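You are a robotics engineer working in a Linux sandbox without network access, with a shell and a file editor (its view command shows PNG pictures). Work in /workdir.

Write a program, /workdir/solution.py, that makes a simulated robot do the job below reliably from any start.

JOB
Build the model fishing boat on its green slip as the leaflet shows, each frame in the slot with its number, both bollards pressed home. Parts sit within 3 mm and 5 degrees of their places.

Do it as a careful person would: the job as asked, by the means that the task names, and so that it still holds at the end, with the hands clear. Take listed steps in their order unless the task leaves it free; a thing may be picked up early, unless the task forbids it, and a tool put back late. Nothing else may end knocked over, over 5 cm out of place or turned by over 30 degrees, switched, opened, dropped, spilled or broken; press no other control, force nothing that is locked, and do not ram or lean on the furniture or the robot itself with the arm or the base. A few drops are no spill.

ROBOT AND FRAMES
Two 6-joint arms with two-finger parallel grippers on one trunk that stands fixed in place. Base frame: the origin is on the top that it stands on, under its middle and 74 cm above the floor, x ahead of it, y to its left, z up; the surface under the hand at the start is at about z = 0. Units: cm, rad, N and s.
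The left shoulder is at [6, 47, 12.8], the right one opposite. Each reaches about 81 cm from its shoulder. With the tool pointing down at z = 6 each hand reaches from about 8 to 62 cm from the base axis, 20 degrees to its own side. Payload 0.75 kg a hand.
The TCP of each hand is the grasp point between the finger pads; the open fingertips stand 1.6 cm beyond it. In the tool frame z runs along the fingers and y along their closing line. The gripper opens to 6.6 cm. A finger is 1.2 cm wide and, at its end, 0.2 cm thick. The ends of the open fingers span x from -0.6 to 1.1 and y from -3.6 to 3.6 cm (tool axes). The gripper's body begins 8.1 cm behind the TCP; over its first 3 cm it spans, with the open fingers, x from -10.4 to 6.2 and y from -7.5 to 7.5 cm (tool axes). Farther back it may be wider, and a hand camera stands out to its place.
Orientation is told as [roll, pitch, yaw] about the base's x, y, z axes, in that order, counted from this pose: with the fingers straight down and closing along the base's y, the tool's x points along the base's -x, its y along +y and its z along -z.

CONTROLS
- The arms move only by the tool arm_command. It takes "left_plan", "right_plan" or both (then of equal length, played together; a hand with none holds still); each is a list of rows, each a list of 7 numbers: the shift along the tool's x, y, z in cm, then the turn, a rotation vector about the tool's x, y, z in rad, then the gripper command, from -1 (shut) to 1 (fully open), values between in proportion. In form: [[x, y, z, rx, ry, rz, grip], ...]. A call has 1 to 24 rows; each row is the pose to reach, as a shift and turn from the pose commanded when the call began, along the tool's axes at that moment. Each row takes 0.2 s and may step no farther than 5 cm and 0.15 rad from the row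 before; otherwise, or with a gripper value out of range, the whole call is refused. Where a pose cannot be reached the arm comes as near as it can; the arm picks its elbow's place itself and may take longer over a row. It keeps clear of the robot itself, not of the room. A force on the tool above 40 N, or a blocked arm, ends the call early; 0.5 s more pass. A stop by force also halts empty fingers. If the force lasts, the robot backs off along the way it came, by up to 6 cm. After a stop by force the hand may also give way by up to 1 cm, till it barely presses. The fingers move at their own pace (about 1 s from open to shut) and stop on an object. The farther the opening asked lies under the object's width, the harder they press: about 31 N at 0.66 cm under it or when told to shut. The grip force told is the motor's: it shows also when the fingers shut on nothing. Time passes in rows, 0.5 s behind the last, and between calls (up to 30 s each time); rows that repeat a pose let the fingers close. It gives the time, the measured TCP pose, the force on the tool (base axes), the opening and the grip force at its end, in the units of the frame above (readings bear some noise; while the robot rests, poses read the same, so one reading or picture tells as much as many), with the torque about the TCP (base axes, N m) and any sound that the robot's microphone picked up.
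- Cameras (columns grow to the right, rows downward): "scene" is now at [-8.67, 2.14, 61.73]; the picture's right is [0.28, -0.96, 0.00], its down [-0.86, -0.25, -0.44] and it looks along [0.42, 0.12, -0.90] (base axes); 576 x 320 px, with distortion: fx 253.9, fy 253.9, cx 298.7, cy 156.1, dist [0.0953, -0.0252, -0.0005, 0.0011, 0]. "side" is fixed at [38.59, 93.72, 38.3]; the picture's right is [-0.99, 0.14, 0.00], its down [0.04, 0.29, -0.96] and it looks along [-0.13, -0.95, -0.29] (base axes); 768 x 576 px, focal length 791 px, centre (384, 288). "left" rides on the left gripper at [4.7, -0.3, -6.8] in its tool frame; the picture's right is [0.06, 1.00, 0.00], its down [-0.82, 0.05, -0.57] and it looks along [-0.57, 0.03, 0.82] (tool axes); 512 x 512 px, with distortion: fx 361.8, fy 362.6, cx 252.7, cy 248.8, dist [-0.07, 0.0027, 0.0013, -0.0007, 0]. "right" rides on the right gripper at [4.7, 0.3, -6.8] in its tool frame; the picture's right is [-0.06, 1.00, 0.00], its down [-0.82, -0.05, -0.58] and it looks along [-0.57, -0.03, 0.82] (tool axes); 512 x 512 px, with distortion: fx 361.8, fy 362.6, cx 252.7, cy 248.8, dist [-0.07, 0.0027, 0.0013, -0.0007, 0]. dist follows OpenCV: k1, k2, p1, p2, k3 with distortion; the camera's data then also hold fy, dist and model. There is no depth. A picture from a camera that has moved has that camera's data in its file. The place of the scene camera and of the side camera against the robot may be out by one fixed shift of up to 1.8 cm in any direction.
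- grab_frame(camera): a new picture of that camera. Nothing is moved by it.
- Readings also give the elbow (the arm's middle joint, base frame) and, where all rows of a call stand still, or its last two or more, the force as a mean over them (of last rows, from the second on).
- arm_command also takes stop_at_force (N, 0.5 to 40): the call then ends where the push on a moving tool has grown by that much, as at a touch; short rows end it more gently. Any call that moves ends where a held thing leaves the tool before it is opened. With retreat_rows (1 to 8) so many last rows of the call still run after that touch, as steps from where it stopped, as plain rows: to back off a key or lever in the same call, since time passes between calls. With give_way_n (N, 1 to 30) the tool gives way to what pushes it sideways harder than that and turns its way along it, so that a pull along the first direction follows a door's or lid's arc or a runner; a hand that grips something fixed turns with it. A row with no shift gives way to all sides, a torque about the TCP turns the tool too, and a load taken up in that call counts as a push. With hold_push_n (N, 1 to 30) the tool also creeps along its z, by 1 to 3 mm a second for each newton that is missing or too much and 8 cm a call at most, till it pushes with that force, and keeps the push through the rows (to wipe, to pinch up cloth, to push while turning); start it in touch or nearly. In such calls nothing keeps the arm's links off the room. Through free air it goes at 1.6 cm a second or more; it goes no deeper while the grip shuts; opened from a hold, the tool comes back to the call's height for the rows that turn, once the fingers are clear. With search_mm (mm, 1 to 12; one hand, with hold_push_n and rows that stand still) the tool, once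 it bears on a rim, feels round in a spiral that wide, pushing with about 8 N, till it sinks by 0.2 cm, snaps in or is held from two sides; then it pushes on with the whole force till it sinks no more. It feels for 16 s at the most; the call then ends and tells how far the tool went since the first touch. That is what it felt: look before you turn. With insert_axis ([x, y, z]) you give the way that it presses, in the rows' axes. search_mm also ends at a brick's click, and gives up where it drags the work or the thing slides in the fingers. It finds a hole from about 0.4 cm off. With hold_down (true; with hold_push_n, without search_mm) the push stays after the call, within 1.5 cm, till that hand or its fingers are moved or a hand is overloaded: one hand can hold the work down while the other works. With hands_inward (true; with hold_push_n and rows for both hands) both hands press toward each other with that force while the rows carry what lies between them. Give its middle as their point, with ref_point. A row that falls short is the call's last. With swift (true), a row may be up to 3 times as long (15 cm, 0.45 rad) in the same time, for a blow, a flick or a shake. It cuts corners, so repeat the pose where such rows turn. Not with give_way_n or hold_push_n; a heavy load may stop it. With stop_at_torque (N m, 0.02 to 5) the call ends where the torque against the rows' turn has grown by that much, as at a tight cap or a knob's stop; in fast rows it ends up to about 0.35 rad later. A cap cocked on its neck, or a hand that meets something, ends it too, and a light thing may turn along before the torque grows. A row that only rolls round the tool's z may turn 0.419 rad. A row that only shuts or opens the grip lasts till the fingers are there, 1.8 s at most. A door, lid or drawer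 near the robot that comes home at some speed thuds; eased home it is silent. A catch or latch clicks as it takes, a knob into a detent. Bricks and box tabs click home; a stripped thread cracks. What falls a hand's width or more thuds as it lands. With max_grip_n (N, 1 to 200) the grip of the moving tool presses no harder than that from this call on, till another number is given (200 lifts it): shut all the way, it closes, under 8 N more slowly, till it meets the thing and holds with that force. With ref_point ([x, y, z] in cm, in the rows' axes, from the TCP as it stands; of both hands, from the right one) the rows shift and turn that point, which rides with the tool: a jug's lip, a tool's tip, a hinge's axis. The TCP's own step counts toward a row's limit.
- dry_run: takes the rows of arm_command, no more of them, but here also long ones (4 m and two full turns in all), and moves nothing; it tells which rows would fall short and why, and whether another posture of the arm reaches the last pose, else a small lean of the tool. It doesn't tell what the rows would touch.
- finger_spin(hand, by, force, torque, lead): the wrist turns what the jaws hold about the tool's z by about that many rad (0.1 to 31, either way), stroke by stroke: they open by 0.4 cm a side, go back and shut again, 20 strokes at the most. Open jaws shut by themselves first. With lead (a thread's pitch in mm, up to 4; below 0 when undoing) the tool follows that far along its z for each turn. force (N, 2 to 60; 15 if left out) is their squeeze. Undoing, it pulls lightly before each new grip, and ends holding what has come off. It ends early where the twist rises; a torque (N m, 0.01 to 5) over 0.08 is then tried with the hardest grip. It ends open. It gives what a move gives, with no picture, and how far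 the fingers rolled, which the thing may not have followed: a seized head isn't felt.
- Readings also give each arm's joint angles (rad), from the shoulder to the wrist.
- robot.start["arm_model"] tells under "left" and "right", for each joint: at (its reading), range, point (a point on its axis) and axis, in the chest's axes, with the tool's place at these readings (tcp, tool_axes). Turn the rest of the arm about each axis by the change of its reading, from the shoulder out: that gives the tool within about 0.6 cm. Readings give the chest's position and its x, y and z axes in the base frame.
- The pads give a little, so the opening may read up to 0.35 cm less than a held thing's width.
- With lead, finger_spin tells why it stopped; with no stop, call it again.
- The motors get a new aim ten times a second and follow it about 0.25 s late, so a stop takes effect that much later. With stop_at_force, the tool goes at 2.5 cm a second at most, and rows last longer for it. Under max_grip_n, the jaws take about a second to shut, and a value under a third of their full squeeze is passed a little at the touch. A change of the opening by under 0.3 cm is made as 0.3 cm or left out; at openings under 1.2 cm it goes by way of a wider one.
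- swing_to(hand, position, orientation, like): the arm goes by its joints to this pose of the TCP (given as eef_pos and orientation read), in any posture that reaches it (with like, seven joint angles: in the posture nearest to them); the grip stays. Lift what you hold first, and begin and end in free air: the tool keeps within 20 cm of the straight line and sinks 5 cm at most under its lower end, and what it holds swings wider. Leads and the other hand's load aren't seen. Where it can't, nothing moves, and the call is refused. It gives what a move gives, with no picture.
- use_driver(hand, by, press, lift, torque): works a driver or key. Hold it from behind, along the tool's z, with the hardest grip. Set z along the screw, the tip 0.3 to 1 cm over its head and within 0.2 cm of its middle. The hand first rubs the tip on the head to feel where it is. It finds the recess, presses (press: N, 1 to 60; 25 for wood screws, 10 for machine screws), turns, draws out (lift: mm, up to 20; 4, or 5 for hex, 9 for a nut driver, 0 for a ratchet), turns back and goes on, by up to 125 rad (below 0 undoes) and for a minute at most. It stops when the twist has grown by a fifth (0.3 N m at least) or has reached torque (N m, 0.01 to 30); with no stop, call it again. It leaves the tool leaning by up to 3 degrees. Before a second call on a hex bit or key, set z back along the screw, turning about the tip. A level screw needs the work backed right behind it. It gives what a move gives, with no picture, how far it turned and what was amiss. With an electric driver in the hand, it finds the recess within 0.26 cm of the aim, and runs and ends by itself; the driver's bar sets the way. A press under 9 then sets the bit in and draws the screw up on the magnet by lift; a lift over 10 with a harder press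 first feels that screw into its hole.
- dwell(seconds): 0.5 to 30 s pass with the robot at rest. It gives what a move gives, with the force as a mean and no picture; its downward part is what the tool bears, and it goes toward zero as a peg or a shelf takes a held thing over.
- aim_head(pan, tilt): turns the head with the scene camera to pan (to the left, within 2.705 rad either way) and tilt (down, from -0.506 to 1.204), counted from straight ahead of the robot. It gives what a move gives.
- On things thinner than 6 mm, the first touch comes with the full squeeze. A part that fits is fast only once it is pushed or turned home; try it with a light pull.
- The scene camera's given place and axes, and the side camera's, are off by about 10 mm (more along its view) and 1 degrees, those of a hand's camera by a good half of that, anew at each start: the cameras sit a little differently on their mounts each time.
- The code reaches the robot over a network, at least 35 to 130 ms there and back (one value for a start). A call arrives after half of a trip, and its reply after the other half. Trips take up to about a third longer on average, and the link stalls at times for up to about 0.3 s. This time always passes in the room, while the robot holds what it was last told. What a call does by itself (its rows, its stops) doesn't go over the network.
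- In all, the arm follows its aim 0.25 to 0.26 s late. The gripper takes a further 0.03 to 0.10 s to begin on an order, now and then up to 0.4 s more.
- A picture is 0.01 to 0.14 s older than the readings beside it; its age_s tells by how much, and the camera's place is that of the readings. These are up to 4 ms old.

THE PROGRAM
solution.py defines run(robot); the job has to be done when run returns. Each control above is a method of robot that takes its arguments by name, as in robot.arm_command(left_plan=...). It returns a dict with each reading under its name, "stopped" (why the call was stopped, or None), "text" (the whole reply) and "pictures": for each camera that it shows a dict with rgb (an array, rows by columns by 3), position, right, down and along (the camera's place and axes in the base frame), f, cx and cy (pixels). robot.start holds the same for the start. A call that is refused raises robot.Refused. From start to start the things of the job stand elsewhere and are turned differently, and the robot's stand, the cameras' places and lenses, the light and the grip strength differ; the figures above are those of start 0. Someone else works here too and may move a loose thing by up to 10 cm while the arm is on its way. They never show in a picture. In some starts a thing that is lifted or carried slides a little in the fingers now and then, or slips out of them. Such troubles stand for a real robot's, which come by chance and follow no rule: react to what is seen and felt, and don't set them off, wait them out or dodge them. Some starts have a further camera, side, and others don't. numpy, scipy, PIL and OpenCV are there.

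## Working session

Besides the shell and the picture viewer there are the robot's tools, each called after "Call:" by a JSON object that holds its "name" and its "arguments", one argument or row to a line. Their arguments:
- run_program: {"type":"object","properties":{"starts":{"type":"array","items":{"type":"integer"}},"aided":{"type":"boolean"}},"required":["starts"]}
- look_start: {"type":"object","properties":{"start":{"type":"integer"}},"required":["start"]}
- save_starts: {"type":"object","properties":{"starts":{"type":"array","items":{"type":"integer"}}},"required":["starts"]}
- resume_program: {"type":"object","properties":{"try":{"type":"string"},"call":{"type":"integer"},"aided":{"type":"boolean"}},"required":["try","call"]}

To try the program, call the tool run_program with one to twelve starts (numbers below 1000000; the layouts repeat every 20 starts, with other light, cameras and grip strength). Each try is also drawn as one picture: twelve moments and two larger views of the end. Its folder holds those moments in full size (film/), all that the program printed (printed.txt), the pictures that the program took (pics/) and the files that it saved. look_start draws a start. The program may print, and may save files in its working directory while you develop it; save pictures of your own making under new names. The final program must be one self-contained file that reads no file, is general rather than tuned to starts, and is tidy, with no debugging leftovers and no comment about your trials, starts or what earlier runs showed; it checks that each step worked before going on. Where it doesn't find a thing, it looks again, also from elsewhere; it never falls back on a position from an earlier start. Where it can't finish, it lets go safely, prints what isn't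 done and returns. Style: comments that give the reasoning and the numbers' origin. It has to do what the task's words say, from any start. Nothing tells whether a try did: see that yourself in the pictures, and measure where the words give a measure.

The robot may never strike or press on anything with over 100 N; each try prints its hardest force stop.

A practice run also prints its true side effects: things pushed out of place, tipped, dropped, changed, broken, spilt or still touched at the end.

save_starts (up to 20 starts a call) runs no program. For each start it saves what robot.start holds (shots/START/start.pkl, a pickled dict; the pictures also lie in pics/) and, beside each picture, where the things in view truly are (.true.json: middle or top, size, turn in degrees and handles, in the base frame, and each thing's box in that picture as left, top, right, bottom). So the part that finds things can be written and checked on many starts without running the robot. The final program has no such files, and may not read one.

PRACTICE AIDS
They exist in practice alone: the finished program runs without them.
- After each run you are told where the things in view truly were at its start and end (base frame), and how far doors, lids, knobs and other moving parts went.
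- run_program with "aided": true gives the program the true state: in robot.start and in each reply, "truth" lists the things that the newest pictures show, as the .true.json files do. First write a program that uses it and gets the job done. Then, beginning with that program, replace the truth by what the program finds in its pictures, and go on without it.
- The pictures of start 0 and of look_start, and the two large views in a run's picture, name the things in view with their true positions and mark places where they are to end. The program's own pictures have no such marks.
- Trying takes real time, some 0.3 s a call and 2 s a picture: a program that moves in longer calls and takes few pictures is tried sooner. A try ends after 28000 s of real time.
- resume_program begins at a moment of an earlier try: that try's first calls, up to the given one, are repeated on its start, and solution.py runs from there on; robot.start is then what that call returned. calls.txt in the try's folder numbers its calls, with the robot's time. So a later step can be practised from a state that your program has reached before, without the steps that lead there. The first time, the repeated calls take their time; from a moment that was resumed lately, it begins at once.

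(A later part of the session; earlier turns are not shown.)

```bash
cd /workdir && cat src/kin.py src/mesh.py src/kit.py
```

```text
import numpy as np
from scipy.spatial.transform import Rotation as Rot

# ---- Geometry ----

EX, EY, EZ = np.eye(3)


def unit(v):
    v = np.asarray(v, float)
    return v / np.linalg.norm(v)


def skew(v):
    return np.array([[0, -v[2], v[1]], [v[2], 0, -v[0]], [-v[1], v[0], 0]])


def rot(w):
    angle = np.linalg.norm(w)
    if angle < 1e-12:
        return np.eye(3)
    K = skew(w) / angle
    return np.eye(3) + np.sin(angle) * K + (1 - np.cos(angle)) * K @ K


def rotvec(T):
    return Rot.from_matrix(T[..., :3, :3]).as_rotvec()


def pose(p=(0, 0, 0), R=None):
    T = np.eye(4)
    T[:3, 3] = p
    if R is not None:
        T[:3, :3] = R
    return T


def inv(T):
    return np.linalg.inv(T)


def apply(T, P):
    """A point or many points, moved by one pose or by each of many."""
    P = np.asarray(P, float)
    return P @ T[..., :3, :3].swapaxes(-1, -2) + (T[..., None, :3, 3] if P.ndim > 1 else T[..., :3, 3])


def axes(z, y):
    """The rotation with this z axis whose y axis is nearest to y."""
    z = unit(z)
    y = unit(np.asarray(y, float) - z * np.dot(y, z))
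    return np.column_stack([np.cross(y, z), y, z])


def nudge(step):
    return pose(step[:3], rot(step[3:]))


def difference(A, B):
    """The shift and turn, in A's axes, that lead from pose A to pose B."""
    D = inv(A) @ B
    return np.r_[D[:3, 3], rotvec(D)]


def adjoint(T):
    """Maps a small shift and turn in T's axes to the same motion about the origin."""
    A = np.zeros((6, 6))
    A[:3, :3] = A[3:, 3:] = T[:3, :3]
    A[:3, 3:] = skew(T[:3, 3]) @ T[:3, :3]
    return A


# ---- The arms' kinematics ----
# Lengths and joint ranges are those of robot.start["arm_model"]. The upper arm is cranked by CRANK rad.

UPPER_ARM, CRANK, FOREARM, HAND = 30.585, 0.1963, 30.0, 19.98
HANDS = ('left', 'right')
SHOULDER = {'left': np.array([6, 47, 12.82]), 'right': np.array([6, -47, 12.82])}
SENSE = {'left': -1.0, 'right': 1.0}
LOWEST = np.array([-3.05, -1.81, CRANK + 0.15, -3.05, 0.2, -3.05])
HIGHEST = np.array([3.05, 1.22, 3.0, 3.05, 2.15, 3.05])


def other(hand):
    return HANDS[hand == 'left']


def links(hand, q):
    """The frame of each of the six joints and of the tool, for one or many rows of joint angles."""
    q = np.asarray(q, float)
    s = SENSE[hand]
    angles = q * (s, 1, 1, s, 1, s) + (0, CRANK, -CRANK, 0, 0, 0)
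    T = pose(SHOULDER[hand])
    frames = []
    for k, length in enumerate((0, 0, UPPER_ARM, FOREARM, 0, 0)):
        i, j = (0, 1) if k in (0, 3, 5) else (2, 0)
        step = np.broadcast_to(pose((0, 0, length)), q.shape[:-1] + (4, 4)).copy()
        step[..., i, i] = step[..., j, j] = np.cos(angles[..., k])
        step[..., j, i] = np.sin(angles[..., k])
        step[..., i, j] = -step[..., j, i]
        T = T @ step
        frames.append(T)
    return frames + [T @ pose((0, 0, HAND))]


def fk(hand, q):
    return links(hand, q)[-1]


def joint_twists(hand, q):
    """The tool's motion about the base's origin for a radian of each joint, as columns."""
    frames = np.array(links(hand, q)[:6])
    about = np.array([T[:3, 2] * SENSE[hand] if k in (0, 3, 5) else T[:3, 1] for k, T in enumerate(frames)])
    return np.vstack([np.cross(frames[:, :3, 3], about).T, about.T])


def ik(hand, T):
    """Joint angles (elbow up, wrist bent forward) for one or many tool poses, or as near as the arm stretches."""
    s = SENSE[hand]
    x, y, z = np.moveaxis(T[..., :3, 3] - T[..., :3, 2] * HAND - SHOULDER[hand], -1, 0)
    d = np.sqrt(x * x + y * y + z * z).clip(1, UPPER_ARM + FOREARM - 1e-6)
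    bearing, lean = np.arctan2(y, x), np.arctan2(np.hypot(x, y), z)
    a = np.arccos((UPPER_ARM ** 2 + d * d - FOREARM ** 2) / (2 * UPPER_ARM * d))
    b = np.arccos((FOREARM ** 2 + d * d - UPPER_ARM ** 2) / (2 * FOREARM * d))
    forearm = Rot.from_euler('ZY', np.stack([bearing, lean + b], -1).reshape(-1, 2)).as_matrix()
    M = forearm.reshape(d.shape + (3, 3)).swapaxes(-1, -2) @ T[..., :3, :3]
    return np.stack([s * bearing, lean - a - CRANK, a + b + CRANK, s * np.arctan2(M[..., 1, 2], M[..., 0, 2]),
                     np.arccos(M[..., 2, 2].clip(-1, 1)), s * np.arctan2(M[..., 2, 1], -M[..., 2, 0])], -1)


def slack(q):
    """About how far (rad) an arm is from its stops, from a straight elbow or wrist, and from a wrist over its foot."""
    out = UPPER_ARM * np.sin(q[..., 1] + CRANK) + FOREARM * np.sin(q[..., 1] + q[..., 2])
    return np.minimum(np.minimum(q - LOWEST, HIGHEST - q).min(-1), (out - 8) / 20)


def joints(reply, hand):
    """The six joint angles; the third of the seven that are told is always zero.

    They are told in steps of 1.5 mrad, but the tool's place to 0.1 mm, so that is used to refine them."""
    q = np.delete(np.array(reply[hand + '_joint angles'], float), 2)
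    J, place = joint_twists(hand, q), fk(hand, q)[:3, 3]
    J = J[:3] - skew(place) @ J[3:]
    return q + J.T @ np.linalg.solve(J @ J.T + (0.01 / 0.0005) ** 2 * np.eye(3), reply[hand + '_eef_pos'] - place)
import numpy as np
from kin import *

COLOURS = dict(table=(150, 112, 78), board=(200, 170, 125), ply=(215, 170, 105), deck=(235, 212, 160),
               redwood=(160, 72, 48), slip=(88, 122, 98), block=(220, 172, 118), walnut=(100, 62, 48),
               white=(235, 230, 222), glass=(50, 52, 54), roof=(200, 55, 48), hatch=(58, 112, 78),
               ochre=(190, 130, 30), black=(48, 46, 48), spar=(190, 135, 80), robot=(30, 27, 25), unknown=(0, 0, 0),
               **{'dot 1': (135, 65, 140), 'dot 2': (55, 105, 175), 'dot 3': (65, 140, 60), 'dot 4': (225, 190, 40),
               'dot 5': (235, 120, 30), 'dot 6': (200, 45, 30)})
PAINT = {name: i for i, name in enumerate(COLOURS)}
LOG_COLOUR = np.log(np.array(list(COLOURS.values()), float) + 12)


def ears(poly):
    left = list(range(len(poly)))
    turn = lambda a, b, c: (b[0] - a[0]) * (c[1] - a[1]) - (b[1] - a[1]) * (c[0] - a[0])
    sense = np.sign(sum(turn(poly[0], poly[i], poly[i + 1]) for i in range(1, len(poly) - 1)))
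    out = []
    while len(left) > 3:
        best = None
        for k in range(len(left)):
            tri = [left[k - 1], left[k], left[(k + 1) % len(left)]]
            a, b, c = poly[tri]
            if sense * turn(a, b, c) <= 1e-7:
                continue
            rest = poly[[i for i in left if i not in tri]].T
            inside = np.min([sense * turn(a, b, rest), sense * turn(b, c, rest), sense * turn(c, a, rest)], 0) > -1e-7
            size = np.linalg.norm(a - c)
            if not inside.any() and (best is None or size < best[0]):
                best = size, k, tri
        if best is None:
            break
        out.append(best[2])
        del left[best[1]]
    return out + [left[:3]]


class Mesh:
    def __init__(self):
        self.V, self.F, self.paint, self.sure = np.zeros((0, 3)), [], [], []

    def loft(self, loops, paint, tube=False, sure=True):
        loops = np.array(loops, float)
        m, n = loops.shape[:2]
        paints = [paint] * m if isinstance(paint, str) else paint
        F, P = [], []
        for k in range(m if tube else m - 1):
            a, b = k * n, (k + 1) % m * n
            for i in range(n):
                j = (i + 1) % n
                F += [(a + i, a + j, b + j), (a + i, b + j, b + i)]
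                P += [paints[k]] * 2
        for k in () if tube else (0, m - 1):
            flat = np.delete(loops[k], np.argmin(np.ptp(loops[k], axis=0)), axis=1)
            for t in ears(flat) if k == 0 or m > 1 else []:
                F.append(tuple(k * n + i for i in (t[::-1] if k == 0 else t)))
                P.append(paints[max(k - 1, 0)])
        V, F = loops.reshape(-1, 3), np.array(F)
        if np.linalg.det(V[F]).sum() < 0:
            F = F[:, ::-1]
        self.F += list(F + len(self.V))
        self.V = np.vstack([self.V, V])
        self.paint += [PAINT[p] for p in P]
        self.sure += [sure] * len(F)
        return self

    def prism(self, outline, axis, lo, hi, paint, **kw):
        return self.loft([np.insert(np.array(outline, float), axis, h, axis=1) for h in (lo, hi)], paint, **kw)

    def box(self, x, y, dx, dy, lo, hi, paint, **kw):
        return self.prism(rect(dx, dy) + (x, y), 2, lo, hi, paint, **kw)

    def stack(self, x, y, levels, paint, **kw):
        return self.loft([np.insert(o + (x, y), 2, z, axis=1) for o, z in levels], paint, **kw)

    def lead_in(self, x, y, dx, dy, z, paint):
        """The taper under a box that guides it into its seat."""
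        return self.stack(x, y, [(rect(dx - 0.3, dy - 0.3), z - 0.2), (rect(dx, dy), z)], paint)

    def turned(self, x, y, profile, paint, **kw):
        return self.stack(x, y, [(circle(r), z) for r, z in profile], paint, **kw)

    def socket(self, x, y, outer, inner, lo, hi, paint):
        return self.stack(x, y, [(outer, lo), (outer, hi), (inner, hi), (inner, lo)], paint, tube=True)

    def done(self):
        self.F, self.paint, self.sure = np.array(self.F), np.array(self.paint), np.array(self.sure)
        a, b, c = self.V[self.F].transpose(1, 0, 2)
        N = np.cross(b - a, c - a)
        self.N = N / np.linalg.norm(N, axis=1, keepdims=True).clip(1e-9)
        beside = {}
        for f, tri in enumerate(self.F.tolist()):
            for k in range(3):
                beside.setdefault(tuple(sorted((tri[k], tri[k - 1]))), []).append(f)
        E = np.array([list(e) + f for e, f in beside.items() if len(f) == 2 and self.sure[f[0]]], int).reshape(-1, 4)
        flat = (self.N[E[:, 2]] * self.N[E[:, 3]]).sum(1)
        repainted = self.paint[E[:, 2]] != self.paint[E[:, 3]]
        keep = (flat < 0.9999) | repainted
        self.E, self.sharp = E[keep], ((flat < 0.6) | repainted)[keep]
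        self.centre = (self.V.min(0) + self.V.max(0)) / 2
        self.radius = np.linalg.norm(self.V - self.centre, axis=1).max()
        return self


SIDES = 16


def circle(r):
    a = np.arange(SIDES) * 2 * np.pi / SIDES
    return np.column_stack([np.cos(a), np.sin(a)]) * r * 1.01


def square(half):
    c = circle(1)
    return c / np.abs(c).max(1, keepdims=True) * half


def rect(dx, dy):
    return np.array([(1, 1), (-1, 1), (-1, -1), (1, -1)]) * (dx / 2, dy / 2)


def mirrored(half):
    return list(half) + [(-a, b) for a, b in half[::-1]]
from mesh import *

# ---- The kit ----
# All sizes were measured by fitting these shapes to hand-camera pictures of the kit (to about 0.02 cm).
# Places are in the board's frame: origin on the table under the slip's middle, x toward the leaflet, y aft.
# A part's origin is the middle of its underside, with its axes as it sits in the finished boat.

BOARD_TOP, BLOCK_TOP, KEEL_HEIGHT, FRAME_HEIGHT, DECK_THICK = 0.9, 4.7, 5.8, 5.2, 0.4
FLATS = (((10.5, 0), (31.95, 83.95), BOARD_TOP), ((0, 0), (8.94, 35.92), 2.87))     # the board and the slip
TABS = ((-8.8, 2.0), (8.8, 3.0))                              # y and length
SLOT_Y = {n: -11.0 + 4.4 * (n - 1) for n in range(1, 7)}
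RACK_ORDER = (1, 6, 4, 2, 5, 3)
NOTCH_X = 2.6
PAD_Y, SOCKET_Y = (-13.0, 14.0), {'tall mast': -9.2, 'short mast': 10.8}
PLINTH_Y, PEG_Y, COAMING_Y = 5.4, 0.2, -4.6
HOLDER_Y = {'tall mast': -22.5, 'short mast': -27.5, 'bollard 1': -32.5, 'bollard 2': -37.5}
MAST_LENGTH = {'tall mast': 12.5, 'short mast': 9.0}
# A frame's half width, and the power of the superellipse that its side follows from a flat foot up.
FRAME_SHAPE = {1: (2.69, 1.23), 2: (4.3, 1.7), 3: (5.1, 2.4), 4: (5.4, 3.2), 5: (4.9, 2.2), 6: (4.1, 1.5)}


def board_mesh():
    """The board with all that is fixed to it: the slip, its blocks, the racks and the holders."""
    m = Mesh()
    for (middle, size, top), bottom, paint in zip(FLATS, (0, BOARD_TOP), ('board', 'slip')):
        m.box(*middle, *size, bottom, top, paint)
    for y, length in TABS:
        m.socket(0, y, rect(2.2, length + 1.41), rect(0.54, length + 0.05), 2.87, BLOCK_TOP, 'block')
    for side in (-1, 1):
        for y, length in TABS:
            m.box(23.3 + side * 0.64, y, 0.69, length + 1, BOARD_TOP, 2.3, 'board')
        for k in range(6):
            m.box(-2.5 + 5.2 * k + side * 0.648, 33.5, 0.69, 4.39, BOARD_TOP, 2.3, 'board')
        for y in (20.8, 24.4):
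            m.box(12.5 + side * 6.5, y, 0.8, 1.6, BOARD_TOP, 1.8, 'board')
        m.box(13.7, side * 8.5, 5.0, 0.8, BOARD_TOP, 1.8, 'board')
        m.box(11.5, -24.5 + side, 2.4, 0.78, BOARD_TOP, 1.5, 'board')
        m.box(20.5, -34.5 + side * 1.6, 3.2, 0.78, BOARD_TOP, 1.5, 'board')
    for name, y in HOLDER_Y.items():
        half, hole, top = (0.99, 0.445, 2.7) if name in MAST_LENGTH else (0.89, 0.34, 1.7)
        m.socket(2, y, square(half), circle(hole), BOARD_TOP, top, 'board')
    return m


def keel_mesh():
    top = KEEL_HEIGHT
    side = [(14, 0), (14, 3.2), (17, 4.6), (17, 6.95), (16.85, 7.15), (15.95, 7.15), (15.8, 6.95), (15.8, top)]
    for y in sorted(SLOT_Y.values(), reverse=True):
        side += [(y + a, z) for a, z in mirrored([(0.41, top), (0.275, top - 0.2), (0.275, 3.2)])]
    side += [(-15.8, top), (-15.8, 6.95), (-15.95, 7.15), (-17.05, 7.15), (-17.2, 6.95), (-17.06, 6.0),
             (-16.37, 3.33), (-14.7, 0.87), (-12.2, 0)]
    for y, length in TABS:
        side += [(y - a, z) for a, z in mirrored([(length / 2, 0), (length / 2, -1.6)])]
    m = Mesh().prism(side, 0, -0.25, 0.25, 'ply').lead_in(0, 0.9, 0.5, 26.2, 0, 'ply')
    for y, length in TABS:
        m.lead_in(0, y, 0.5, length, -1.6, 'ply')
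    for n, y in SLOT_Y.items():
        m.prism(circle(0.63) + (y, 1.8), 0, -0.26, 0.26, f'dot {n}')
    return m


def frame_mesh(n):
    width, power = FRAME_SHAPE[n]
    top, foot = FRAME_HEIGHT, 0.9
    half = [(0.26, 2.6), (0.26, 0.2), (0.4, 0)]
    half += [(foot + (width - foot) * (1 - (1 - z / top) ** power) ** (1 / power), z)
             for z in (0, 0.1, 0.4, 0.9, 1.6, 2.4, 3.3, 4.2, top)]
    if n > 1:
        half += [(NOTCH_X + a, z) for a, z in mirrored([(0.54, top), (0.43, top - 0.2), (0.43, 4.37)])]
    m = Mesh().prism(mirrored(half), 1, -0.25, 0.25, 'ply')
    return m.prism(circle(0.64) + (0, 3.9), 1, -0.26, 0.26, f'dot {n}')


def deck_mesh():
    half = [(0.283, -15.77), (0.283, -16.8), (0.72, -16.8), (3.1, -11), (4.6, -6.6), (5.4, -2.2), (5.6, 2.2),
            (5.2, 6.6), (4.4, 11), (3.7, 14), (2.7, 16.8), (0.283, 16.8), (0.283, 15.77)]
    z = DECK_THICK
    m = Mesh().prism(mirrored(half), 2, 0, z, 'deck')
    for y in PAD_Y:
        m.socket(0, y, square(0.795), circle(0.31), z, 1.2, 'redwood')
    for y in SOCKET_Y.values():
        m.socket(0, y, circle(0.795), circle(0.4), z, 1.8, 'redwood')
    m.stack(0, PLINTH_Y, [(rect(4.12, 5.32), z), (rect(4.12, 5.32), 0.9), (rect(3.76, 4.96), 1.1)], 'redwood')
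    m.turned(0, PEG_Y, [(0.485, z), (0.485, 1.5), (0.35, 1.7)], 'redwood')
    return m.socket(0, COAMING_Y, rect(3.99, 4.39), rect(3.2, 3.6), z, 1.7, 'redwood')


def wheelhouse_mesh():
    m = Mesh().socket(0, 0, rect(4.8, 6), rect(4.19, 5.39), 0, 4.2, 'white')
    for side in (-1, 1):
        for y in (-1.7, 0, 1.7):
            m.prism(rect(1.19, 1.09) + (y, 3.05), 0, side * 2.39, side * 2.41, 'glass')
        for x in (-1, 1):
            m.prism(rect(1.49, 1.09) + (x, 3.05), 1, side * 2.99, side * 3.01, 'glass')
    return m


def lid_mesh(plate, plug, paint):
    levels = [(rect(*plug) - 0.15 * np.sign(rect(1, 1)), 0), (rect(*plug), 0.2), (rect(*plug), 0.8)]
    return Mesh().box(0, 0, *plate, 0.8, 1.2, paint).stack(0, 0, levels, 'spar')


def mast_mesh(length, tip):
    profile = [(0.27, 0), (0.39, 0.2), (0.39, 0.6 * length), (0.305, length - 1.58), (0.27, length - 0.1), (0.19, length)]
    return Mesh().turned(0, 0, profile, ['spar', 'spar', 'spar', tip, tip])


def finger_mesh(side):
    """A finger in the tool's frame with the gripper shut; each section is z, then x and y of its corners."""
    sections = [(1.6, -0.21, 0.78, 0.78, 0, 0.13), (-2.47, -1.7, 1.72, 1.59, 0.404, 1.94),
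                (-3.46, -2.08, 2.2, 1.95, 0.513, 2.24), (-4.7, -2.55, 2.66, 2.71, 0.639, 2.32),
                (-5.4, -1.61, 1.83, 1.83, 0.6, 2.33), (-7.0, -1.61, 1.83, 1.83, 0.6, 2.33)]
    m = Mesh().loft([[(back, side * inner, z), (front, side * inner, z), (corner, side * outer, z),
                      (back, side * outer, z)] for z, back, front, corner, inner, outer in sections], 'robot')
    return m.box(0.1, side * 3.0, 3.8, 2.4, -7.0, -4.4, 'unknown', sure=False)


# The rest of an arm as boxes: the link that carries each (6 is the tool), its middle, size and pitch.
ARM_BOXES = [(6, (0.1, 0, -8.2), (4.6, 14.2, 3.0), 0), (6, (-0.4, 0, -12.8), (5.0, 4.4, 6.4), 0),
             (6, (5.2, 0, -7.8), (1.6, 1.6, 1.6), -0.6), (6, (-7.7, 0, -11.4), (4.8, 4.8, 3.0), 0.44),
             (6, (-4.2, 0, -12.4), (3.4, 2.4, 2.4), 0), (4, (0.3, 0, 2.2), (6.6, 5.4, 8.0), 0),
             (3, (0, 0, -5.0), (4.4, 6.0, 12.0), 0), (2, (0, 0, 9.0), (5.0, 7.0, 24.0), 0),
             (1, (0, 0, 15.0), (8.0, 9.0, 32.0), 0)]


def box_mesh(size, paint, sure=False):
    return Mesh().box(0, 0, size[0], size[1], -size[2] / 2, size[2] / 2, paint, sure=sure).done()


def make_meshes():
    meshes = {'board': board_mesh(), 'keel': keel_mesh(), 'deck': deck_mesh(), 'wheelhouse': wheelhouse_mesh(),
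              'hatch': lid_mesh((4.4, 4.8), (3.12, 3.52), 'hatch'), 'roof': lid_mesh((5.4, 6.6), (4.12, 5.32), 'roof'),
              'funnel': Mesh().turned(0, 0, [(0.975, 0), (0.975, 4.62), (1, 4.63), (1, 5.7), (0.9, 5.8)],
                                      ['ochre', 'black', 'black', 'black']),
              'tall mast': mast_mesh(12.5, 'white'), 'short mast': mast_mesh(9.0, 'black'),
              'finger +': finger_mesh(1), 'finger -': finger_mesh(-1),
              'table': Mesh().box(10, 0, 160, 200, -1, 0, 'table', sure=False),
              # The leaflet leans back by 30 degrees; its foot varies by 2 cm, so its edges are not used.
              'leaflet': Mesh().prism([(28.5, 0), (44.5, 28), (48, 0)], 1, -20, 21, 'unknown', sure=False)}
    for n in SLOT_Y:
        meshes[f'frame {n}'] = frame_mesh(n)
    for n in (1, 2):
        meshes[f'stringer {n}'] = Mesh().box(0, 0, 0.8, 20.4, 0, 0.8, 'walnut')
        meshes[f'bollard {n}'] = Mesh().turned(0, 0, [(0.17, 0), (0.29, 0.2), (0.29, 0.69), (0.53, 0.69), (0.53, 1.8),
                                                      (0.66, 1.8), (0.66, 2.03), (0.51, 2.15)], 'black')
    return {name: mesh.done() for name, mesh in meshes.items()}


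MESHES = make_meshes()
ARM_MESHES = [(link, box_mesh(size, 'robot'), pose(middle, rot(EY * pitch))) for link, middle, size, pitch in ARM_BOXES]


def racked():
    """Where the board's racks, rests and holders keep the parts that have one."""
    across = rot(EZ * np.pi / 2)
    places = {'keel': pose((23.3, 0, 2.7)), 'deck': pose((13.7, 0, 1.8))}
    places.update({name: pose((2, HOLDER_Y[name], BOARD_TOP)) for name in MAST_LENGTH})
    places.update({f'frame {n}': pose((-2.5 + 5.2 * k, 33.5, BOARD_TOP), across) for k, n in enumerate(RACK_ORDER)})
    places.update({f'stringer {n}': pose((12.5, y, 1.8), across) for n, y in ((1, 20.8), (2, 24.4))})
    return places
```

```bash
cd /workdir && cat src/sight.py src/belief.py
```

```text
import cv2
from mesh import *


THIRD = np.full(3, 1 / 3, np.float32)


class Picture:
    def __init__(self, data):
        self.rgb = data['rgb']
        self.soft = cv2.GaussianBlur(self.rgb.astype(np.float32), (0, 0), 0.7)
        self.logs = {}
        self.f = np.array([data['f'], data.get('fy', data['f'])])
        self.c = np.array([data['cx'], data['cy']])
        self.dist = np.array(data.get('dist', np.zeros(5)), float)
        self.size = np.array(self.rgb.shape[1::-1])
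        self.told = pose(data['position'], Rot.from_matrix(
            np.column_stack([data['right'], data['down'], data['along']])).as_matrix())
        self.span = np.abs(self.rays(np.array([[0, 0], self.size]))[:, :2]).max(0)

    def project(self, Q):
        depth = Q[..., 2].clip(1e-3)
        x, y = Q[..., 0] / depth, Q[..., 1] / depth
        k1, k2, p1, p2, k3 = self.dist.tolist()
        r2 = (x * x + y * y).clip(max=3)
        s = 1 + r2 * (k1 + r2 * (k2 + r2 * k3))
        return np.stack([x * s + 2 * p1 * x * y + p2 * (r2 + 2 * x * x),
                         y * s + 2 * p2 * x * y + p1 * (r2 + 2 * y * y)], -1) * self.f + self.c

    def blurred(self, scale):
        if scale not in self.logs:
            self.logs[scale] = np.log(cv2.GaussianBlur(self.soft, (0, 0), 0.45 * scale) + 12)
        return self.logs[scale]

    def rays(self, uv):
        flat = (np.asarray(uv, float).reshape(-1, 1, 2) - self.c) / self.f
        return np.insert(cv2.undistortPoints(flat, np.eye(3), self.dist)[:, 0], 2, 1, axis=1)


class View:
    """The meshes as one camera sees them."""

    def __init__(self, picture, camera, bodies):
        self.picture, self.camera = picture, camera
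        to_camera = inv(camera)
        self.names, tris, paints, ups, owners, edges, ends, owner = [], [], [], [], [], [], [], []
        self.walls = np.array([[1, 0, picture.span[0]], [-1, 0, picture.span[0]],
                               [0, 1, picture.span[1]], [0, -1, picture.span[1]]])
        self.walls /= np.linalg.norm(self.walls, axis=1, keepdims=True)
        for name, mesh, T in bodies:
            C = to_camera @ T
            if (self.walls @ apply(C, mesh.centre)).min() < -mesh.radius:
                continue
            V = apply(C, mesh.V)
            front = ((mesh.N @ C[:3, :3].T) * V[mesh.F[:, 0]]).sum(1) < 0
            a, b = front[mesh.E[:, 2]], front[mesh.E[:, 3]]
            E = mesh.E[(a != b) | (a & b & mesh.sharp), :2]
            tris.append(V[mesh.F[front]])
            paints.append(mesh.paint[front])
            ups.append(mesh.N[front] @ T[2, :3])
            owners.append(np.full(front.sum(), len(self.names)))
            edges.append(V[E])
            ends.append(E)
            owner.append(np.full(len(E), len(self.names)))
            self.names.append(name)
        tris = np.concatenate(tris)
        keep = (tris @ self.walls.T).max(1).min(1) > 0
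        self.tris, self.paint, self.up, self.tri_owner = tris[keep], *(np.concatenate(x)[keep] for x in (paints, ups, owners))
        self.edges, self.ends, self.edge_owner = map(np.concatenate, (edges, ends, owner))
        a, b, c = self.tris.transpose(1, 0, 2)
        self.sides = np.stack([np.cross(b, a), np.cross(c, b), np.cross(a, c)], 1)
        self.volume = (self.sides[:, 0] * c).sum(1)
        flat = self.tris[..., :2] / self.tris[..., 2:].clip(1e-3)
        self.lo, self.hi = flat.min(1).astype(np.float32), flat.max(1).astype(np.float32)

    def cast(self, rays, shifts=(0,), margin=0.0):
        """Depth and face of the first hit of each ray, for each of a few small shifts of the rays."""
        x, y = rays[:, :1].astype(np.float32), rays[:, 1:2].astype(np.float32)
        lo, hi = self.lo - np.float32(margin), self.hi + np.float32(margin)
        i, f = np.nonzero((x > lo[:, 0]) & (x < hi[:, 0]) & (y > lo[:, 1]) & (y < hi[:, 1]))
        out = []
        for shift in shifts:
            w = np.einsum('nij,nj->ni', self.sides[f], (rays + shift)[i])
            hit = w.min(1) >= 0
            z = self.volume[f[hit]] / w[hit].sum(1).clip(1e-12)
            order = np.argsort(-z)
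            depth, face = np.full(len(rays), 1e3), np.full(len(rays), -1)
            depth[i[hit][order]], face[i[hit][order]] = z[order], f[hit][order]
            out.append((depth, face))
        return out

    def shade(self, face):
        return LOG_COLOUR[self.paint[face]] + np.log(0.5 + 0.5 * self.up[face].clip(-0.4, 1))[:, None]

    def sample_of(self, owners, gap):
        """At most some 300 samples of these bodies."""
        S = self.sample(4, gap, owners)
        return pick(S, slice(None, None, len(S['P']) // 300 + 1))

    def sample(self, spacing, gap=2.0, owners=None):
        """Points on the visible edges, with what the model expects on either side."""
        pic = self.picture
        A, B = self.edges[:, 0], self.edges[:, 1]
        da, db = A @ self.walls.T - 0.02, B @ self.walls.T - 0.02
        cut = da / np.where(da == db, 1, da - db)
        t0, t1 = np.where(da < 0, cut, 0).max(1), np.where(db < 0, cut, 1).min(1)
        wanted = True if owners is None else np.isin(self.edge_owner, owners)
        e = np.flatnonzero(wanted & (t1 > t0) & ~((da < 0) & (db < 0)).any(1))
        A, B, t0, t1 = A[e], B[e], t0[e], t1[e]
        P0, P1 = A + (B - A) * t0[:, None], A + (B - A) * t1[:, None]
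        length = np.linalg.norm(P0[:, :2] / P0[:, 2:] - P1[:, :2] / P1[:, 2:], axis=1) * pic.f[0]
        count = np.diff(np.round(np.r_[0, np.cumsum(length / spacing)])).astype(int)
        k = np.repeat(np.arange(len(e)), count)
        s = (np.arange(len(k)) - (np.cumsum(count) - count)[k] + 0.5) / count[k]
        s = s * P0[k, 2] / (s * P0[k, 2] + (1 - s) * P1[k, 2])
        t = t0[k] + (t1 - t0)[k] * s
        along = (B - A)[k]
        Q = A[k] + along * t[:, None]
        uv = pic.project(Q)
        ok = (uv > 4).all(1) & (uv < pic.size - 5).all(1) & (Q[:, 2] > 1.5)
        k, t, along, Q, uv = k[ok], t[ok], along[ok], Q[ok], uv[ok]
        motion = np.stack([pic.project(Q + 1e-3 * axis) - uv for axis in np.eye(3)], 2) * 1e3
        normal = np.einsum('nij,nj->ni', motion, along)[:, ::-1] * (1, -1)
        normal /= np.linalg.norm(normal, axis=1, keepdims=True).clip(1e-9)
        step = np.insert(normal * gap / pic.f, 2, 0, axis=1)
        (depth, _), (z0, f0), (z1, f1) = self.cast(Q / Q[:, 2:], (0, -step, step), 1.25 * gap / pic.f[0])
        owner = self.edge_owner[e[k]]
        hidden = (depth < Q[:, 2] - 0.04)
        for z, f in ((z0, f0), (z1, f1)):
            hidden |= (z < Q[:, 2] - 0.6) & (self.tri_owner[f] != owner)
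        unknown = (f0 < 0) | (f1 < 0) | (self.paint[f0] == PAINT['unknown']) | (self.paint[f1] == PAINT['unknown'])
        expect = np.where(unknown[:, None], 0, self.shade(f1) - self.shade(f0))
        blank = ~unknown & (np.abs(expect).max(1) < 0.03) & (np.abs(z1 - z0) < 0.4) & (np.abs(self.up[f0]) > 0.9)
        blank |= (self.paint[f0] == PAINT['robot']) & (self.paint[f1] == PAINT['robot']) & (f0 >= 0) & (f1 >= 0)
        ok = ~hidden & ~blank
        pull = np.einsum('nij,ni->nj', motion, normal) @ self.camera[:3, :3].T
        P = apply(self.camera, Q)
        return dict(uv=uv[ok], normal=normal[ok], expect=expect[ok], owner=owner[ok], P=P[ok], unknown=unknown[ok],
                    twist=np.hstack([pull, np.cross(P, pull)])[ok], ends=self.ends[e[k]][ok], t=t[ok])


def likeness(step, expect, unknown):
    """How well a step in log colour across an edge agrees with the step that the model expects."""
    light, want_light = step @ THIRD, expect @ THIRD
    tint, want_tint = step - light[..., None], expect - want_light[..., None]
    tinted = np.linalg.norm(want_tint, axis=-1)
    by_tint = np.einsum('...c,...c', tint, 2.0 * want_tint / tinted.clip(0.2)[..., None])
    by_tint = np.where(unknown, np.sqrt(np.einsum('...c,...c', tint, tint)), by_tint)
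    trust = ((np.abs(want_light) - 0.1) / 0.4).clip(0, 1)
    by_light = np.maximum(light * (np.sign(want_light) * (0.7 + 0.3 * trust)), np.abs(light) * (0.7 * (1 - trust)))
    return (by_tint + by_light * (1 - 0.6 * (tinted / 0.4).clip(0, 1))).clip(0)


def agreement(picture, camera, S, twists, scale):
    """Share of the sampled edges that the picture shows, for each of many motions of the samples."""
    centre = S['P'].mean(0)
    turn = Rot.from_rotvec(twists[:, 3:]).as_matrix()
    shift = centre + twists[:, :3] + np.cross(twists[:, 3:], centre) - camera[:3, 3]
    Q = (S['P'] - centre) @ (turn.transpose(0, 2, 1) @ camera[:3, :3]) + (shift @ camera[:3, :3])[:, None]
    uv = picture.project(Q.astype(np.float32)).astype(np.float32)
    across = (S['normal'] * scale).astype(np.float32)
    a, b = (cv2.remap(picture.blurred(scale), uv + k * across, None, cv2.INTER_LINEAR, borderMode=cv2.BORDER_REPLICATE)
            for k in (-1, 1))
    expect = S['expect'].astype(np.float32)
    s = likeness(b - a, expect, S['unknown'])
    full = 0.1 + 0.3 * np.linalg.norm(expect, axis=1)
    return (s / (s + full)) @ full / full.sum()


def search(picture, camera, samples, spread, rng, count=600):
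    """The motion spread @ u (u about standard normal) that lays the samples best on the picture's edges.

    samples(scale) gives the edge samples for a blur of that many pixels; the blur shrinks with the swarm."""
    S = samples(2)
    pixels = np.linalg.svd(S['twist'] @ spread / np.sqrt(len(S['P'])), full_matrices=False)
    size, ways = pixels[1], pixels[2]
    swarm = rng.standard_normal((2 * count, len(size))) * 1.3
    swarm[0] = 0
    for scale in (8, 6, 4, 3, 2, 1.5):
        if scale > max(size[0], 2):
            continue
        S = samples(scale)
        score = agreement(picture, camera, S, swarm @ ways @ spread.T, scale) - 0.002 * (swarm ** 2).sum(1)
        best = swarm[np.argsort(-score)[:count // 20]]
        swarm = np.repeat(best, 20, axis=0)
        jitter = rng.standard_normal(swarm.shape) * np.minimum(0.4 * scale / size.clip(1e-6), 0.5)
        jitter[::20] = 0
        swarm += jitter
    return best[0] @ ways, score.max()


def pick(S, keep):
    return {key: value[keep] for key, value in S.items()}


def edge_profiles(picture, S, reach):
    """How much the picture looks like each sample's edge at each offset along its normal."""
    d = np.arange(-reach - 2, reach + 3, dtype=np.float32)
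    n = S['normal'].astype(np.float32)
    line = S['uv'].astype(np.float32)[:, None] + n[:, None] * d[:, None]
    side = (n[:, ::-1] * np.float32((1.5, -1.5)))[:, None]
    I = sum(cv2.remap(picture.soft, line + k * side, None, cv2.INTER_LINEAR, borderMode=cv2.BORDER_REPLICATE)
            for k in (-1, 0, 1)) / 3
    level = (I[:, 4:] + I[:, :-4]) / 2 + 12
    G = (I[:, 3:-1] - I[:, 1:-3]) / level
    strength = likeness(G, S['expect'][:, None], S['unknown'][:, None])
    raw = strength * level.mean(2)
    mid, before, after = raw[:, 1:-1], raw[:, :-2], raw[:, 2:]
    peak = (mid > before) & (mid >= after)
    where = d[3:-3] + 0.5 * (before - after) / np.minimum(before + after - 2 * mid, -1e-6) * peak
    s = strength[:, 1:-1]
    return where, np.where(peak, s * s / (s * s + 0.08 ** 2), 0)


def match(where, score, offset, width):
    """The likeliest edge near each predicted offset, and its weight."""
    fit = score * np.exp(-0.5 * ((where - offset[:, None]) / np.reshape(width, (-1, 1))) ** 2)
    k = fit.argmax(1)
    rows = np.arange(len(k))
    best = fit[rows, k]
    return where[rows, k], best * best / (fit.sum(1) + 1e-6)
import copy
from scipy.linalg import block_diag
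from sight import *
from kit import *

# ---- What the robot believes ----


def weigh(S, weight):
    """The weighted transpose of one body's edge samples, for least squares.

    Errors of shape and shading are shared by a body's edges, so no number of them says more than about 0.1 mm
    and 0.1 degrees."""
    W = S['twist'].T * weight
    floor = adjoint(pose(S['P'].mean(0))) * np.repeat((0.008, 0.0015), 3)
    return np.linalg.solve(np.eye(6) + W @ S['twist'] @ floor @ floor.T, W)


class Belief:
    """One Kalman filter over the robot's place, the errors of its arms and cameras, and the pose of every part.

    The tools truly lie several degrees from where they are read. Fixed joint offsets, sag under gravity and the
    camera's seat explain that to about 0.5 mm; the rest is play, which is forgotten as a joint moves."""

    PLAY = np.array([0.0015, 0.0015, 0.0015, 0.002, 0.002, 0.002])

    def __init__(self, stand, start):
        self.value, self.at, self.cov = {}, {}, np.zeros((0, 0))
        self.q, self.width, self.holder = {}, {}, {}
        self.rng = np.random.default_rng(0)
        self.add('stand', stand, [1.5, 1.5, 0.1, 0.002, 0.002, 0.03])
        for hand in HANDS:
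            self.q[hand], self.width[hand] = joints(start, hand), start[hand + '_width']
            mount = inv(fk(hand, self.q[hand])) @ Picture(start['pictures'][hand]).told
            self.add(hand + ' mount', mount, [0.3, 0.3, 0.6, 0.008, 0.008, 0.008])
            self.add(hand + ' offset', np.zeros(6), [0.015, 0.015, 0.02, 0.025, 0.03, 0.03])
            self.add(hand + ' sag', np.zeros(6), [1e-4, 0.01, 0.01, 0.01, 0.01, 1e-4])
            self.add(hand + ' play', np.zeros(6), self.PLAY)
            self.add(hand + ' jaws', np.zeros(2), [0.015, 0.015])

    def add(self, name, value, sigma):
        """Enters a quantity anew, unrelated to all others."""
        if name not in self.at:
            n = len(self.cov)
            self.at[name] = slice(n, n + len(sigma))
            self.cov = np.pad(self.cov, (0, len(sigma)))
        k = self.at[name]
        self.value[name] = value
        self.cov[k], self.cov[:, k] = 0, 0
        self.cov[k, k] = np.diag(np.square(sigma))

    def place(self, name, T, shift, turn):
        """Enters a part that lies loose at about T, to within a shift and a turn in the board's axes."""
        self.holder[name] = 'board'
        self.add(name, T, np.full(6, 1e-4))
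        self.loosen(name, shift, turn)

    def forget(self, name):
        self.holder.pop(name, None)

    def loosen(self, name, shift, turn, frame=None):
        """A part may have shifted and turned by this much, in the given frame or else about its own middle."""
        T = self.pose(name)
        A = adjoint(inv(T) @ (pose(self.middle(name)) if frame is None else frame))
        L = A * np.r_[np.broadcast_to(shift, 3), np.broadcast_to(turn, 3)]
        self.cov[self.at[name], self.at[name]] += L @ L.T

    def fade(self, name, keep, sigma):
        k = self.at[name]
        keep = np.broadcast_to(keep, self.value[name].shape)
        self.value[name] = self.value[name] * keep
        self.cov[k] *= keep[:, None]
        self.cov[:, k] *= keep
        self.cov[k, k] += np.diag((1 - keep ** 2) * np.square(sigma))

    def copy(self):
        twin = copy.copy(self)
        for name in ('value', 'at', 'cov', 'q', 'width', 'holder'):
            setattr(twin, name, getattr(self, name).copy())
        return twin

    def read(self, hand, q, width=None):
        self.fade(hand + ' play', np.exp(-np.abs(q - self.q[hand]) / 0.03), self.PLAY)
        self.q[hand] = q
        if width is not None:
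            self.fade(hand + ' jaws', np.exp(-abs(width - self.width[hand]) / 0.1), 0.015)
            self.width[hand] = width

    def hand_over(self, name, holder):
        """From now on the part rides with this holder: a hand, the board or another part."""
        T, before = self.pose(name), self.twist(name)
        self.holder[name], self.value[name] = holder, inv(self.pose(holder)) @ T
        F = np.eye(len(self.cov))
        F[self.at[name]] = adjoint(inv(T)) @ (before - self.twist(holder))
        self.cov = F @ self.cov @ F.T

    def held(self, hand):
        return next((name for name, holder in self.holder.items() if holder == hand), None)

    # Poses in the board's frame

    @staticmethod
    def load(hand, q):
        """Gravity's torque on each joint, as a share of its greatest, for equal masses at elbow, wrist and hand."""
        frames, J = links(hand, q), joint_twists(hand, q)
        masses = ((2, frames[2][:3, 3]), (3, frames[3][:3, 3]), (6, apply(frames[6], (0, 0, -11))))
        torque = sum(-(J[2] + J[3] * p[1] - J[4] * p[0]) * (np.arange(6) < n) for n, p in masses)
        return torque / (1, 150, 70, 9, 9, 1)

    def error(self, hand, q):
        return self.value[hand + ' offset'] + self.value[hand + ' sag'] * self.load(hand, q) + self.value[hand + ' play']

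    def angles(self, hand):
        return self.q[hand] + self.error(hand, self.q[hand])

    def tool(self, hand):
        return self.value['stand'] @ fk(hand, self.angles(hand))

    def camera(self, hand):
        return self.tool(hand) @ self.value[hand + ' mount']

    def pose(self, name):
        if name in self.holder:
            return self.pose(self.holder[name]) @ self.value[name]
        return self.tool(name) if name in HANDS else np.eye(4)

    def middle(self, name):
        return apply(self.pose(name), MESHES[name].centre)

    def solve(self, hand, T):
        """The true joint angles that put the tool at T."""
        return ik(hand, inv(self.value['stand']) @ T)

    # How each pose moves with the filter's state, as a motion about the board's origin

    def tool_twist(self, hand):
        A = np.zeros((6, len(self.cov)))
        A[:, self.at['stand']] = adjoint(self.value['stand'])
        J = adjoint(self.value['stand']) @ joint_twists(hand, self.angles(hand))
        A[:, self.at[hand + ' offset']] = A[:, self.at[hand + ' play']] = J
        A[:, self.at[hand + ' sag']] = J * self.load(hand, self.q[hand])
        return A

    def twist(self, name):
        if name in self.holder:
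            A = self.twist(self.holder[name])
            A[:, self.at[name]] = adjoint(self.pose(name))
            return A
        hand = name.split()[0]
        A = self.tool_twist(hand) if hand in HANDS else np.zeros((6, len(self.cov)))
        if name.endswith('camera'):
            A[:, self.at[hand + ' mount']] = adjoint(self.camera(hand))
        elif 'finger' in name:
            A[:3, self.at[hand + ' jaws'].start + name.endswith('-')] = self.tool(hand)[:3, 1]
        return A

    def doubt(self, name, against='board', point=None):
        """Standard deviations of a part's place and turn against another body, in the board's axes."""
        point = self.middle(name) if point is None else point
        A = adjoint(pose(-np.asarray(point))) @ (self.twist(name) - self.twist(against))
        return np.sqrt(np.einsum('ij,jk,ik->i', A, self.cov, A).clip(0))

    def bodies(self, eye):
        out = [(name, MESHES[name], np.eye(4)) for name in ('table', 'leaflet', 'board')]
        out += [(name, MESHES[name], self.pose(name)) for name in self.holder]
        for hand in HANDS:
            frames = self.value['stand'] @ np.array(links(hand, self.angles(hand)))
            for k, side in enumerate('+-'):
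                y = (0.5 - k) * self.width[hand] + self.value[hand + ' jaws'][k]
                out.append((f'{hand} finger {side}', MESHES['finger ' + side], frames[6] @ pose((0, y, 0))))
            if hand != eye:
                out += [('arm', mesh, frames[link] @ T) for link, mesh, T in ARM_MESHES]
        return out

    def shift(self, base, step):
        for name, k in self.at.items():
            self.value[name] = base[name] @ nudge(step[k]) if base[name].ndim == 2 else base[name] + step[k]

    def tell(self, A, residual, sigma):
        """An ordinary measurement: A times the state's error was found to be residual, give or take sigma."""
        gain = self.cov @ A.T @ np.linalg.inv(A @ self.cov @ A.T + np.diag(np.square(sigma)))
        self.shift(dict(self.value), gain @ residual)
        self.cov = self.cov - gain @ A @ self.cov

    # Pictures

    def view(self, picture, hand):
        view = View(picture, self.camera(hand), self.bodies(hand))
        eye = self.twist(hand + ' camera')
        view.twists = np.array([self.twist(name) - eye for name in view.names])
        return view

    def foresee(self, picture, hand, q):
        """The belief as it would be after a picture from joint angles q that showed just what is expected."""
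        twin = self.copy()
        twin.read(hand, q - self.error(hand, q))
        view = twin.view(picture, hand)
        S = view.sample(8)
        contrast = (np.abs(S['expect']).max(1) / 0.5).clip(0, 1) ** 2
        seen = np.flatnonzero(np.bincount(S['owner'], contrast, len(view.names)) > 3)
        if len(seen):
            M = block_diag(*(weigh(pick(S, mine), 0.5 * contrast[mine]) @ S['twist'][mine]
                             for mine in S['owner'] == seen[:, None]))
            A = np.concatenate(view.twists[seen])
            AP = A @ twin.cov
            twin.cov -= AP.T @ np.linalg.solve(np.eye(len(M)) + M @ AP @ A.T, M @ AP)
        return twin

    def acquire(self, picture, hand):
        """Wide search: a step of the state that brings every doubtful body to within a pixel or two of its picture.

        First the hand's own fingers, which fix the camera's seat, then the board with all that is sure on it,
        which fixes the arm, then the other hand and each doubtful part by itself."""
        base, cov, step = dict(self.value), self.cov, np.zeros(len(self.cov))
        view = self.view(picture, hand)
        S = view.sample(8)
        parts = [name for name in view.names if name in self.holder]
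        sure = [name for name in parts if self.holder[name] not in HANDS
                and (self.doubt(name) * np.repeat((1, MESHES[name].radius), 3)).max() < 0.25]
        groups = [[f'{hand} finger +', f'{hand} finger -'], ['board'] + sure]
        groups += [[name] for name in parts if name not in sure]
        groups += [[f'{other(hand)} finger +', f'{other(hand)} finger -']]
        for group in groups:
            owners = [view.names.index(name) for name in group if name in view.names]
            mine = pick(S, np.isin(S['owner'], owners))
            if len(mine['P']) < 8:
                continue
            A = view.twists[owners[0]]
            size, ways = np.linalg.eigh(A @ cov @ A.T)
            spread = ways * np.sqrt(size.clip(1e-12))
            J = mine['twist'] @ spread / np.sqrt(len(mine['P']))
            if np.linalg.norm(J) < 1.8:
                continue
            u, _ = search(picture, view.camera, lambda scale: view.sample_of(owners, scale), spread, self.rng)
            J = np.linalg.qr(J, mode='r')
            H, found = J @ np.linalg.solve(spread, A), J @ u
            gain = cov @ H.T @ np.linalg.inv(H @ cov @ H.T + 0.4 ** 2 * np.eye(len(H)))
            step, cov = step + gain @ found, cov - gain @ H @ cov
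            self.shift(base, step)
            view = self.view(picture, hand)
            S = view.sample(8)
        self.value = base
        return step

    def see(self, picture, hand):
        """Takes a picture in. What it does not bear out is loosened and fitted again, and the better fit is kept."""
        for arm in HANDS:
            self.fade(arm + ' play', 0.96, self.PLAY)
        prior = dict(self.value), self.cov.copy()
        support = self.fit(picture, hand)
        for scale in (1, 2.5):
            poor = [name for name, (share, count) in support.items() if share < 0.6 and count >= 15]
            if not poor:
                break
            best = self.value, self.cov, self.seen
            self.value, self.cov = dict(prior[0]), prior[1].copy()
            for name in poor:
                arm = next((h for h in HANDS if name.startswith(h)), hand)
                if name in self.holder:
                    self.loosen(name, *scale * np.array((0.2, 0.06) if self.holder[name] in HANDS else (0.1, 0.025)))
                elif name == 'board' or arm != hand:
                    k = self.at[arm + ' play']
                    self.cov[k, k] += np.diag((2 * scale * self.PLAY) ** 2)
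            again = self.fit(picture, hand)
            gain = sum((again[name][0] - share) * count for name, (share, count) in support.items() if name in again)
            if gain > 0.1 * min(support[name][1] for name in poor) + 4:
                support = again
            else:
                self.value, self.cov, self.seen = best
        # Pictures share their errors, so many of them must not add up to certainty.
        for name in support.keys() & self.holder.keys():
            self.loosen(name, 0.003, 0.0005)
        return support

    def fit(self, picture, hand):
        """Fits everything in view to the picture's edges.

        Returns, for each body in view, the share of its clear edges that the picture bears out, and their number."""
        step = self.acquire(picture, hand)
        base = dict(self.value)
        size, ways = np.linalg.eigh(self.cov)
        L = ways * np.sqrt(size.clip(1e-14))
        u = np.linalg.solve(L, step)
        for widths, least in (((3, 2.2, 1.6), 0), ((1.6, 1.2, 1, 1), 0.3)):
            self.shift(base, L @ u)
            view, origin = self.view(picture, hand), u
            S = view.sample(4)
            where, score = edge_profiles(picture, S, int(2.5 * widths[0] + 2))
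            A, owner = view.twists @ L, S['owner']
            clear = (np.abs(S['expect']).max(1) > 0.25) | S['unknown']
            for width in widths:
                offset = (S['twist'] * (A @ (u - origin))[owner]).sum(1)
                found, weight = match(where, score, offset, width)
                weight = weight / (1 + ((found - offset) / width) ** 2)
                H, g, support = np.eye(len(u)), np.zeros(len(u)), {}
                for k, name in enumerate(view.names):
                    mine = owner == k
                    if (mine & clear).sum() < 4:
                        continue
                    support[name] = ((weight[mine & clear] > 0.25).mean(), (mine & clear).sum())
                    if support[name][0] < least:
                        continue
                    J, W = S['twist'][mine], weigh(pick(S, mine), weight[mine] / (1.3 * width) ** 2)
                    H += A[k].T @ W @ J @ A[k]
                    g += A[k].T @ W @ (found[mine] + J @ A[k] @ origin)
                u = np.linalg.solve(H, g)
        self.shift(base, L @ u)
        self.cov = L @ np.linalg.solve(H, L.T)
        self.seen = S, found - offset, weight
        return support
```

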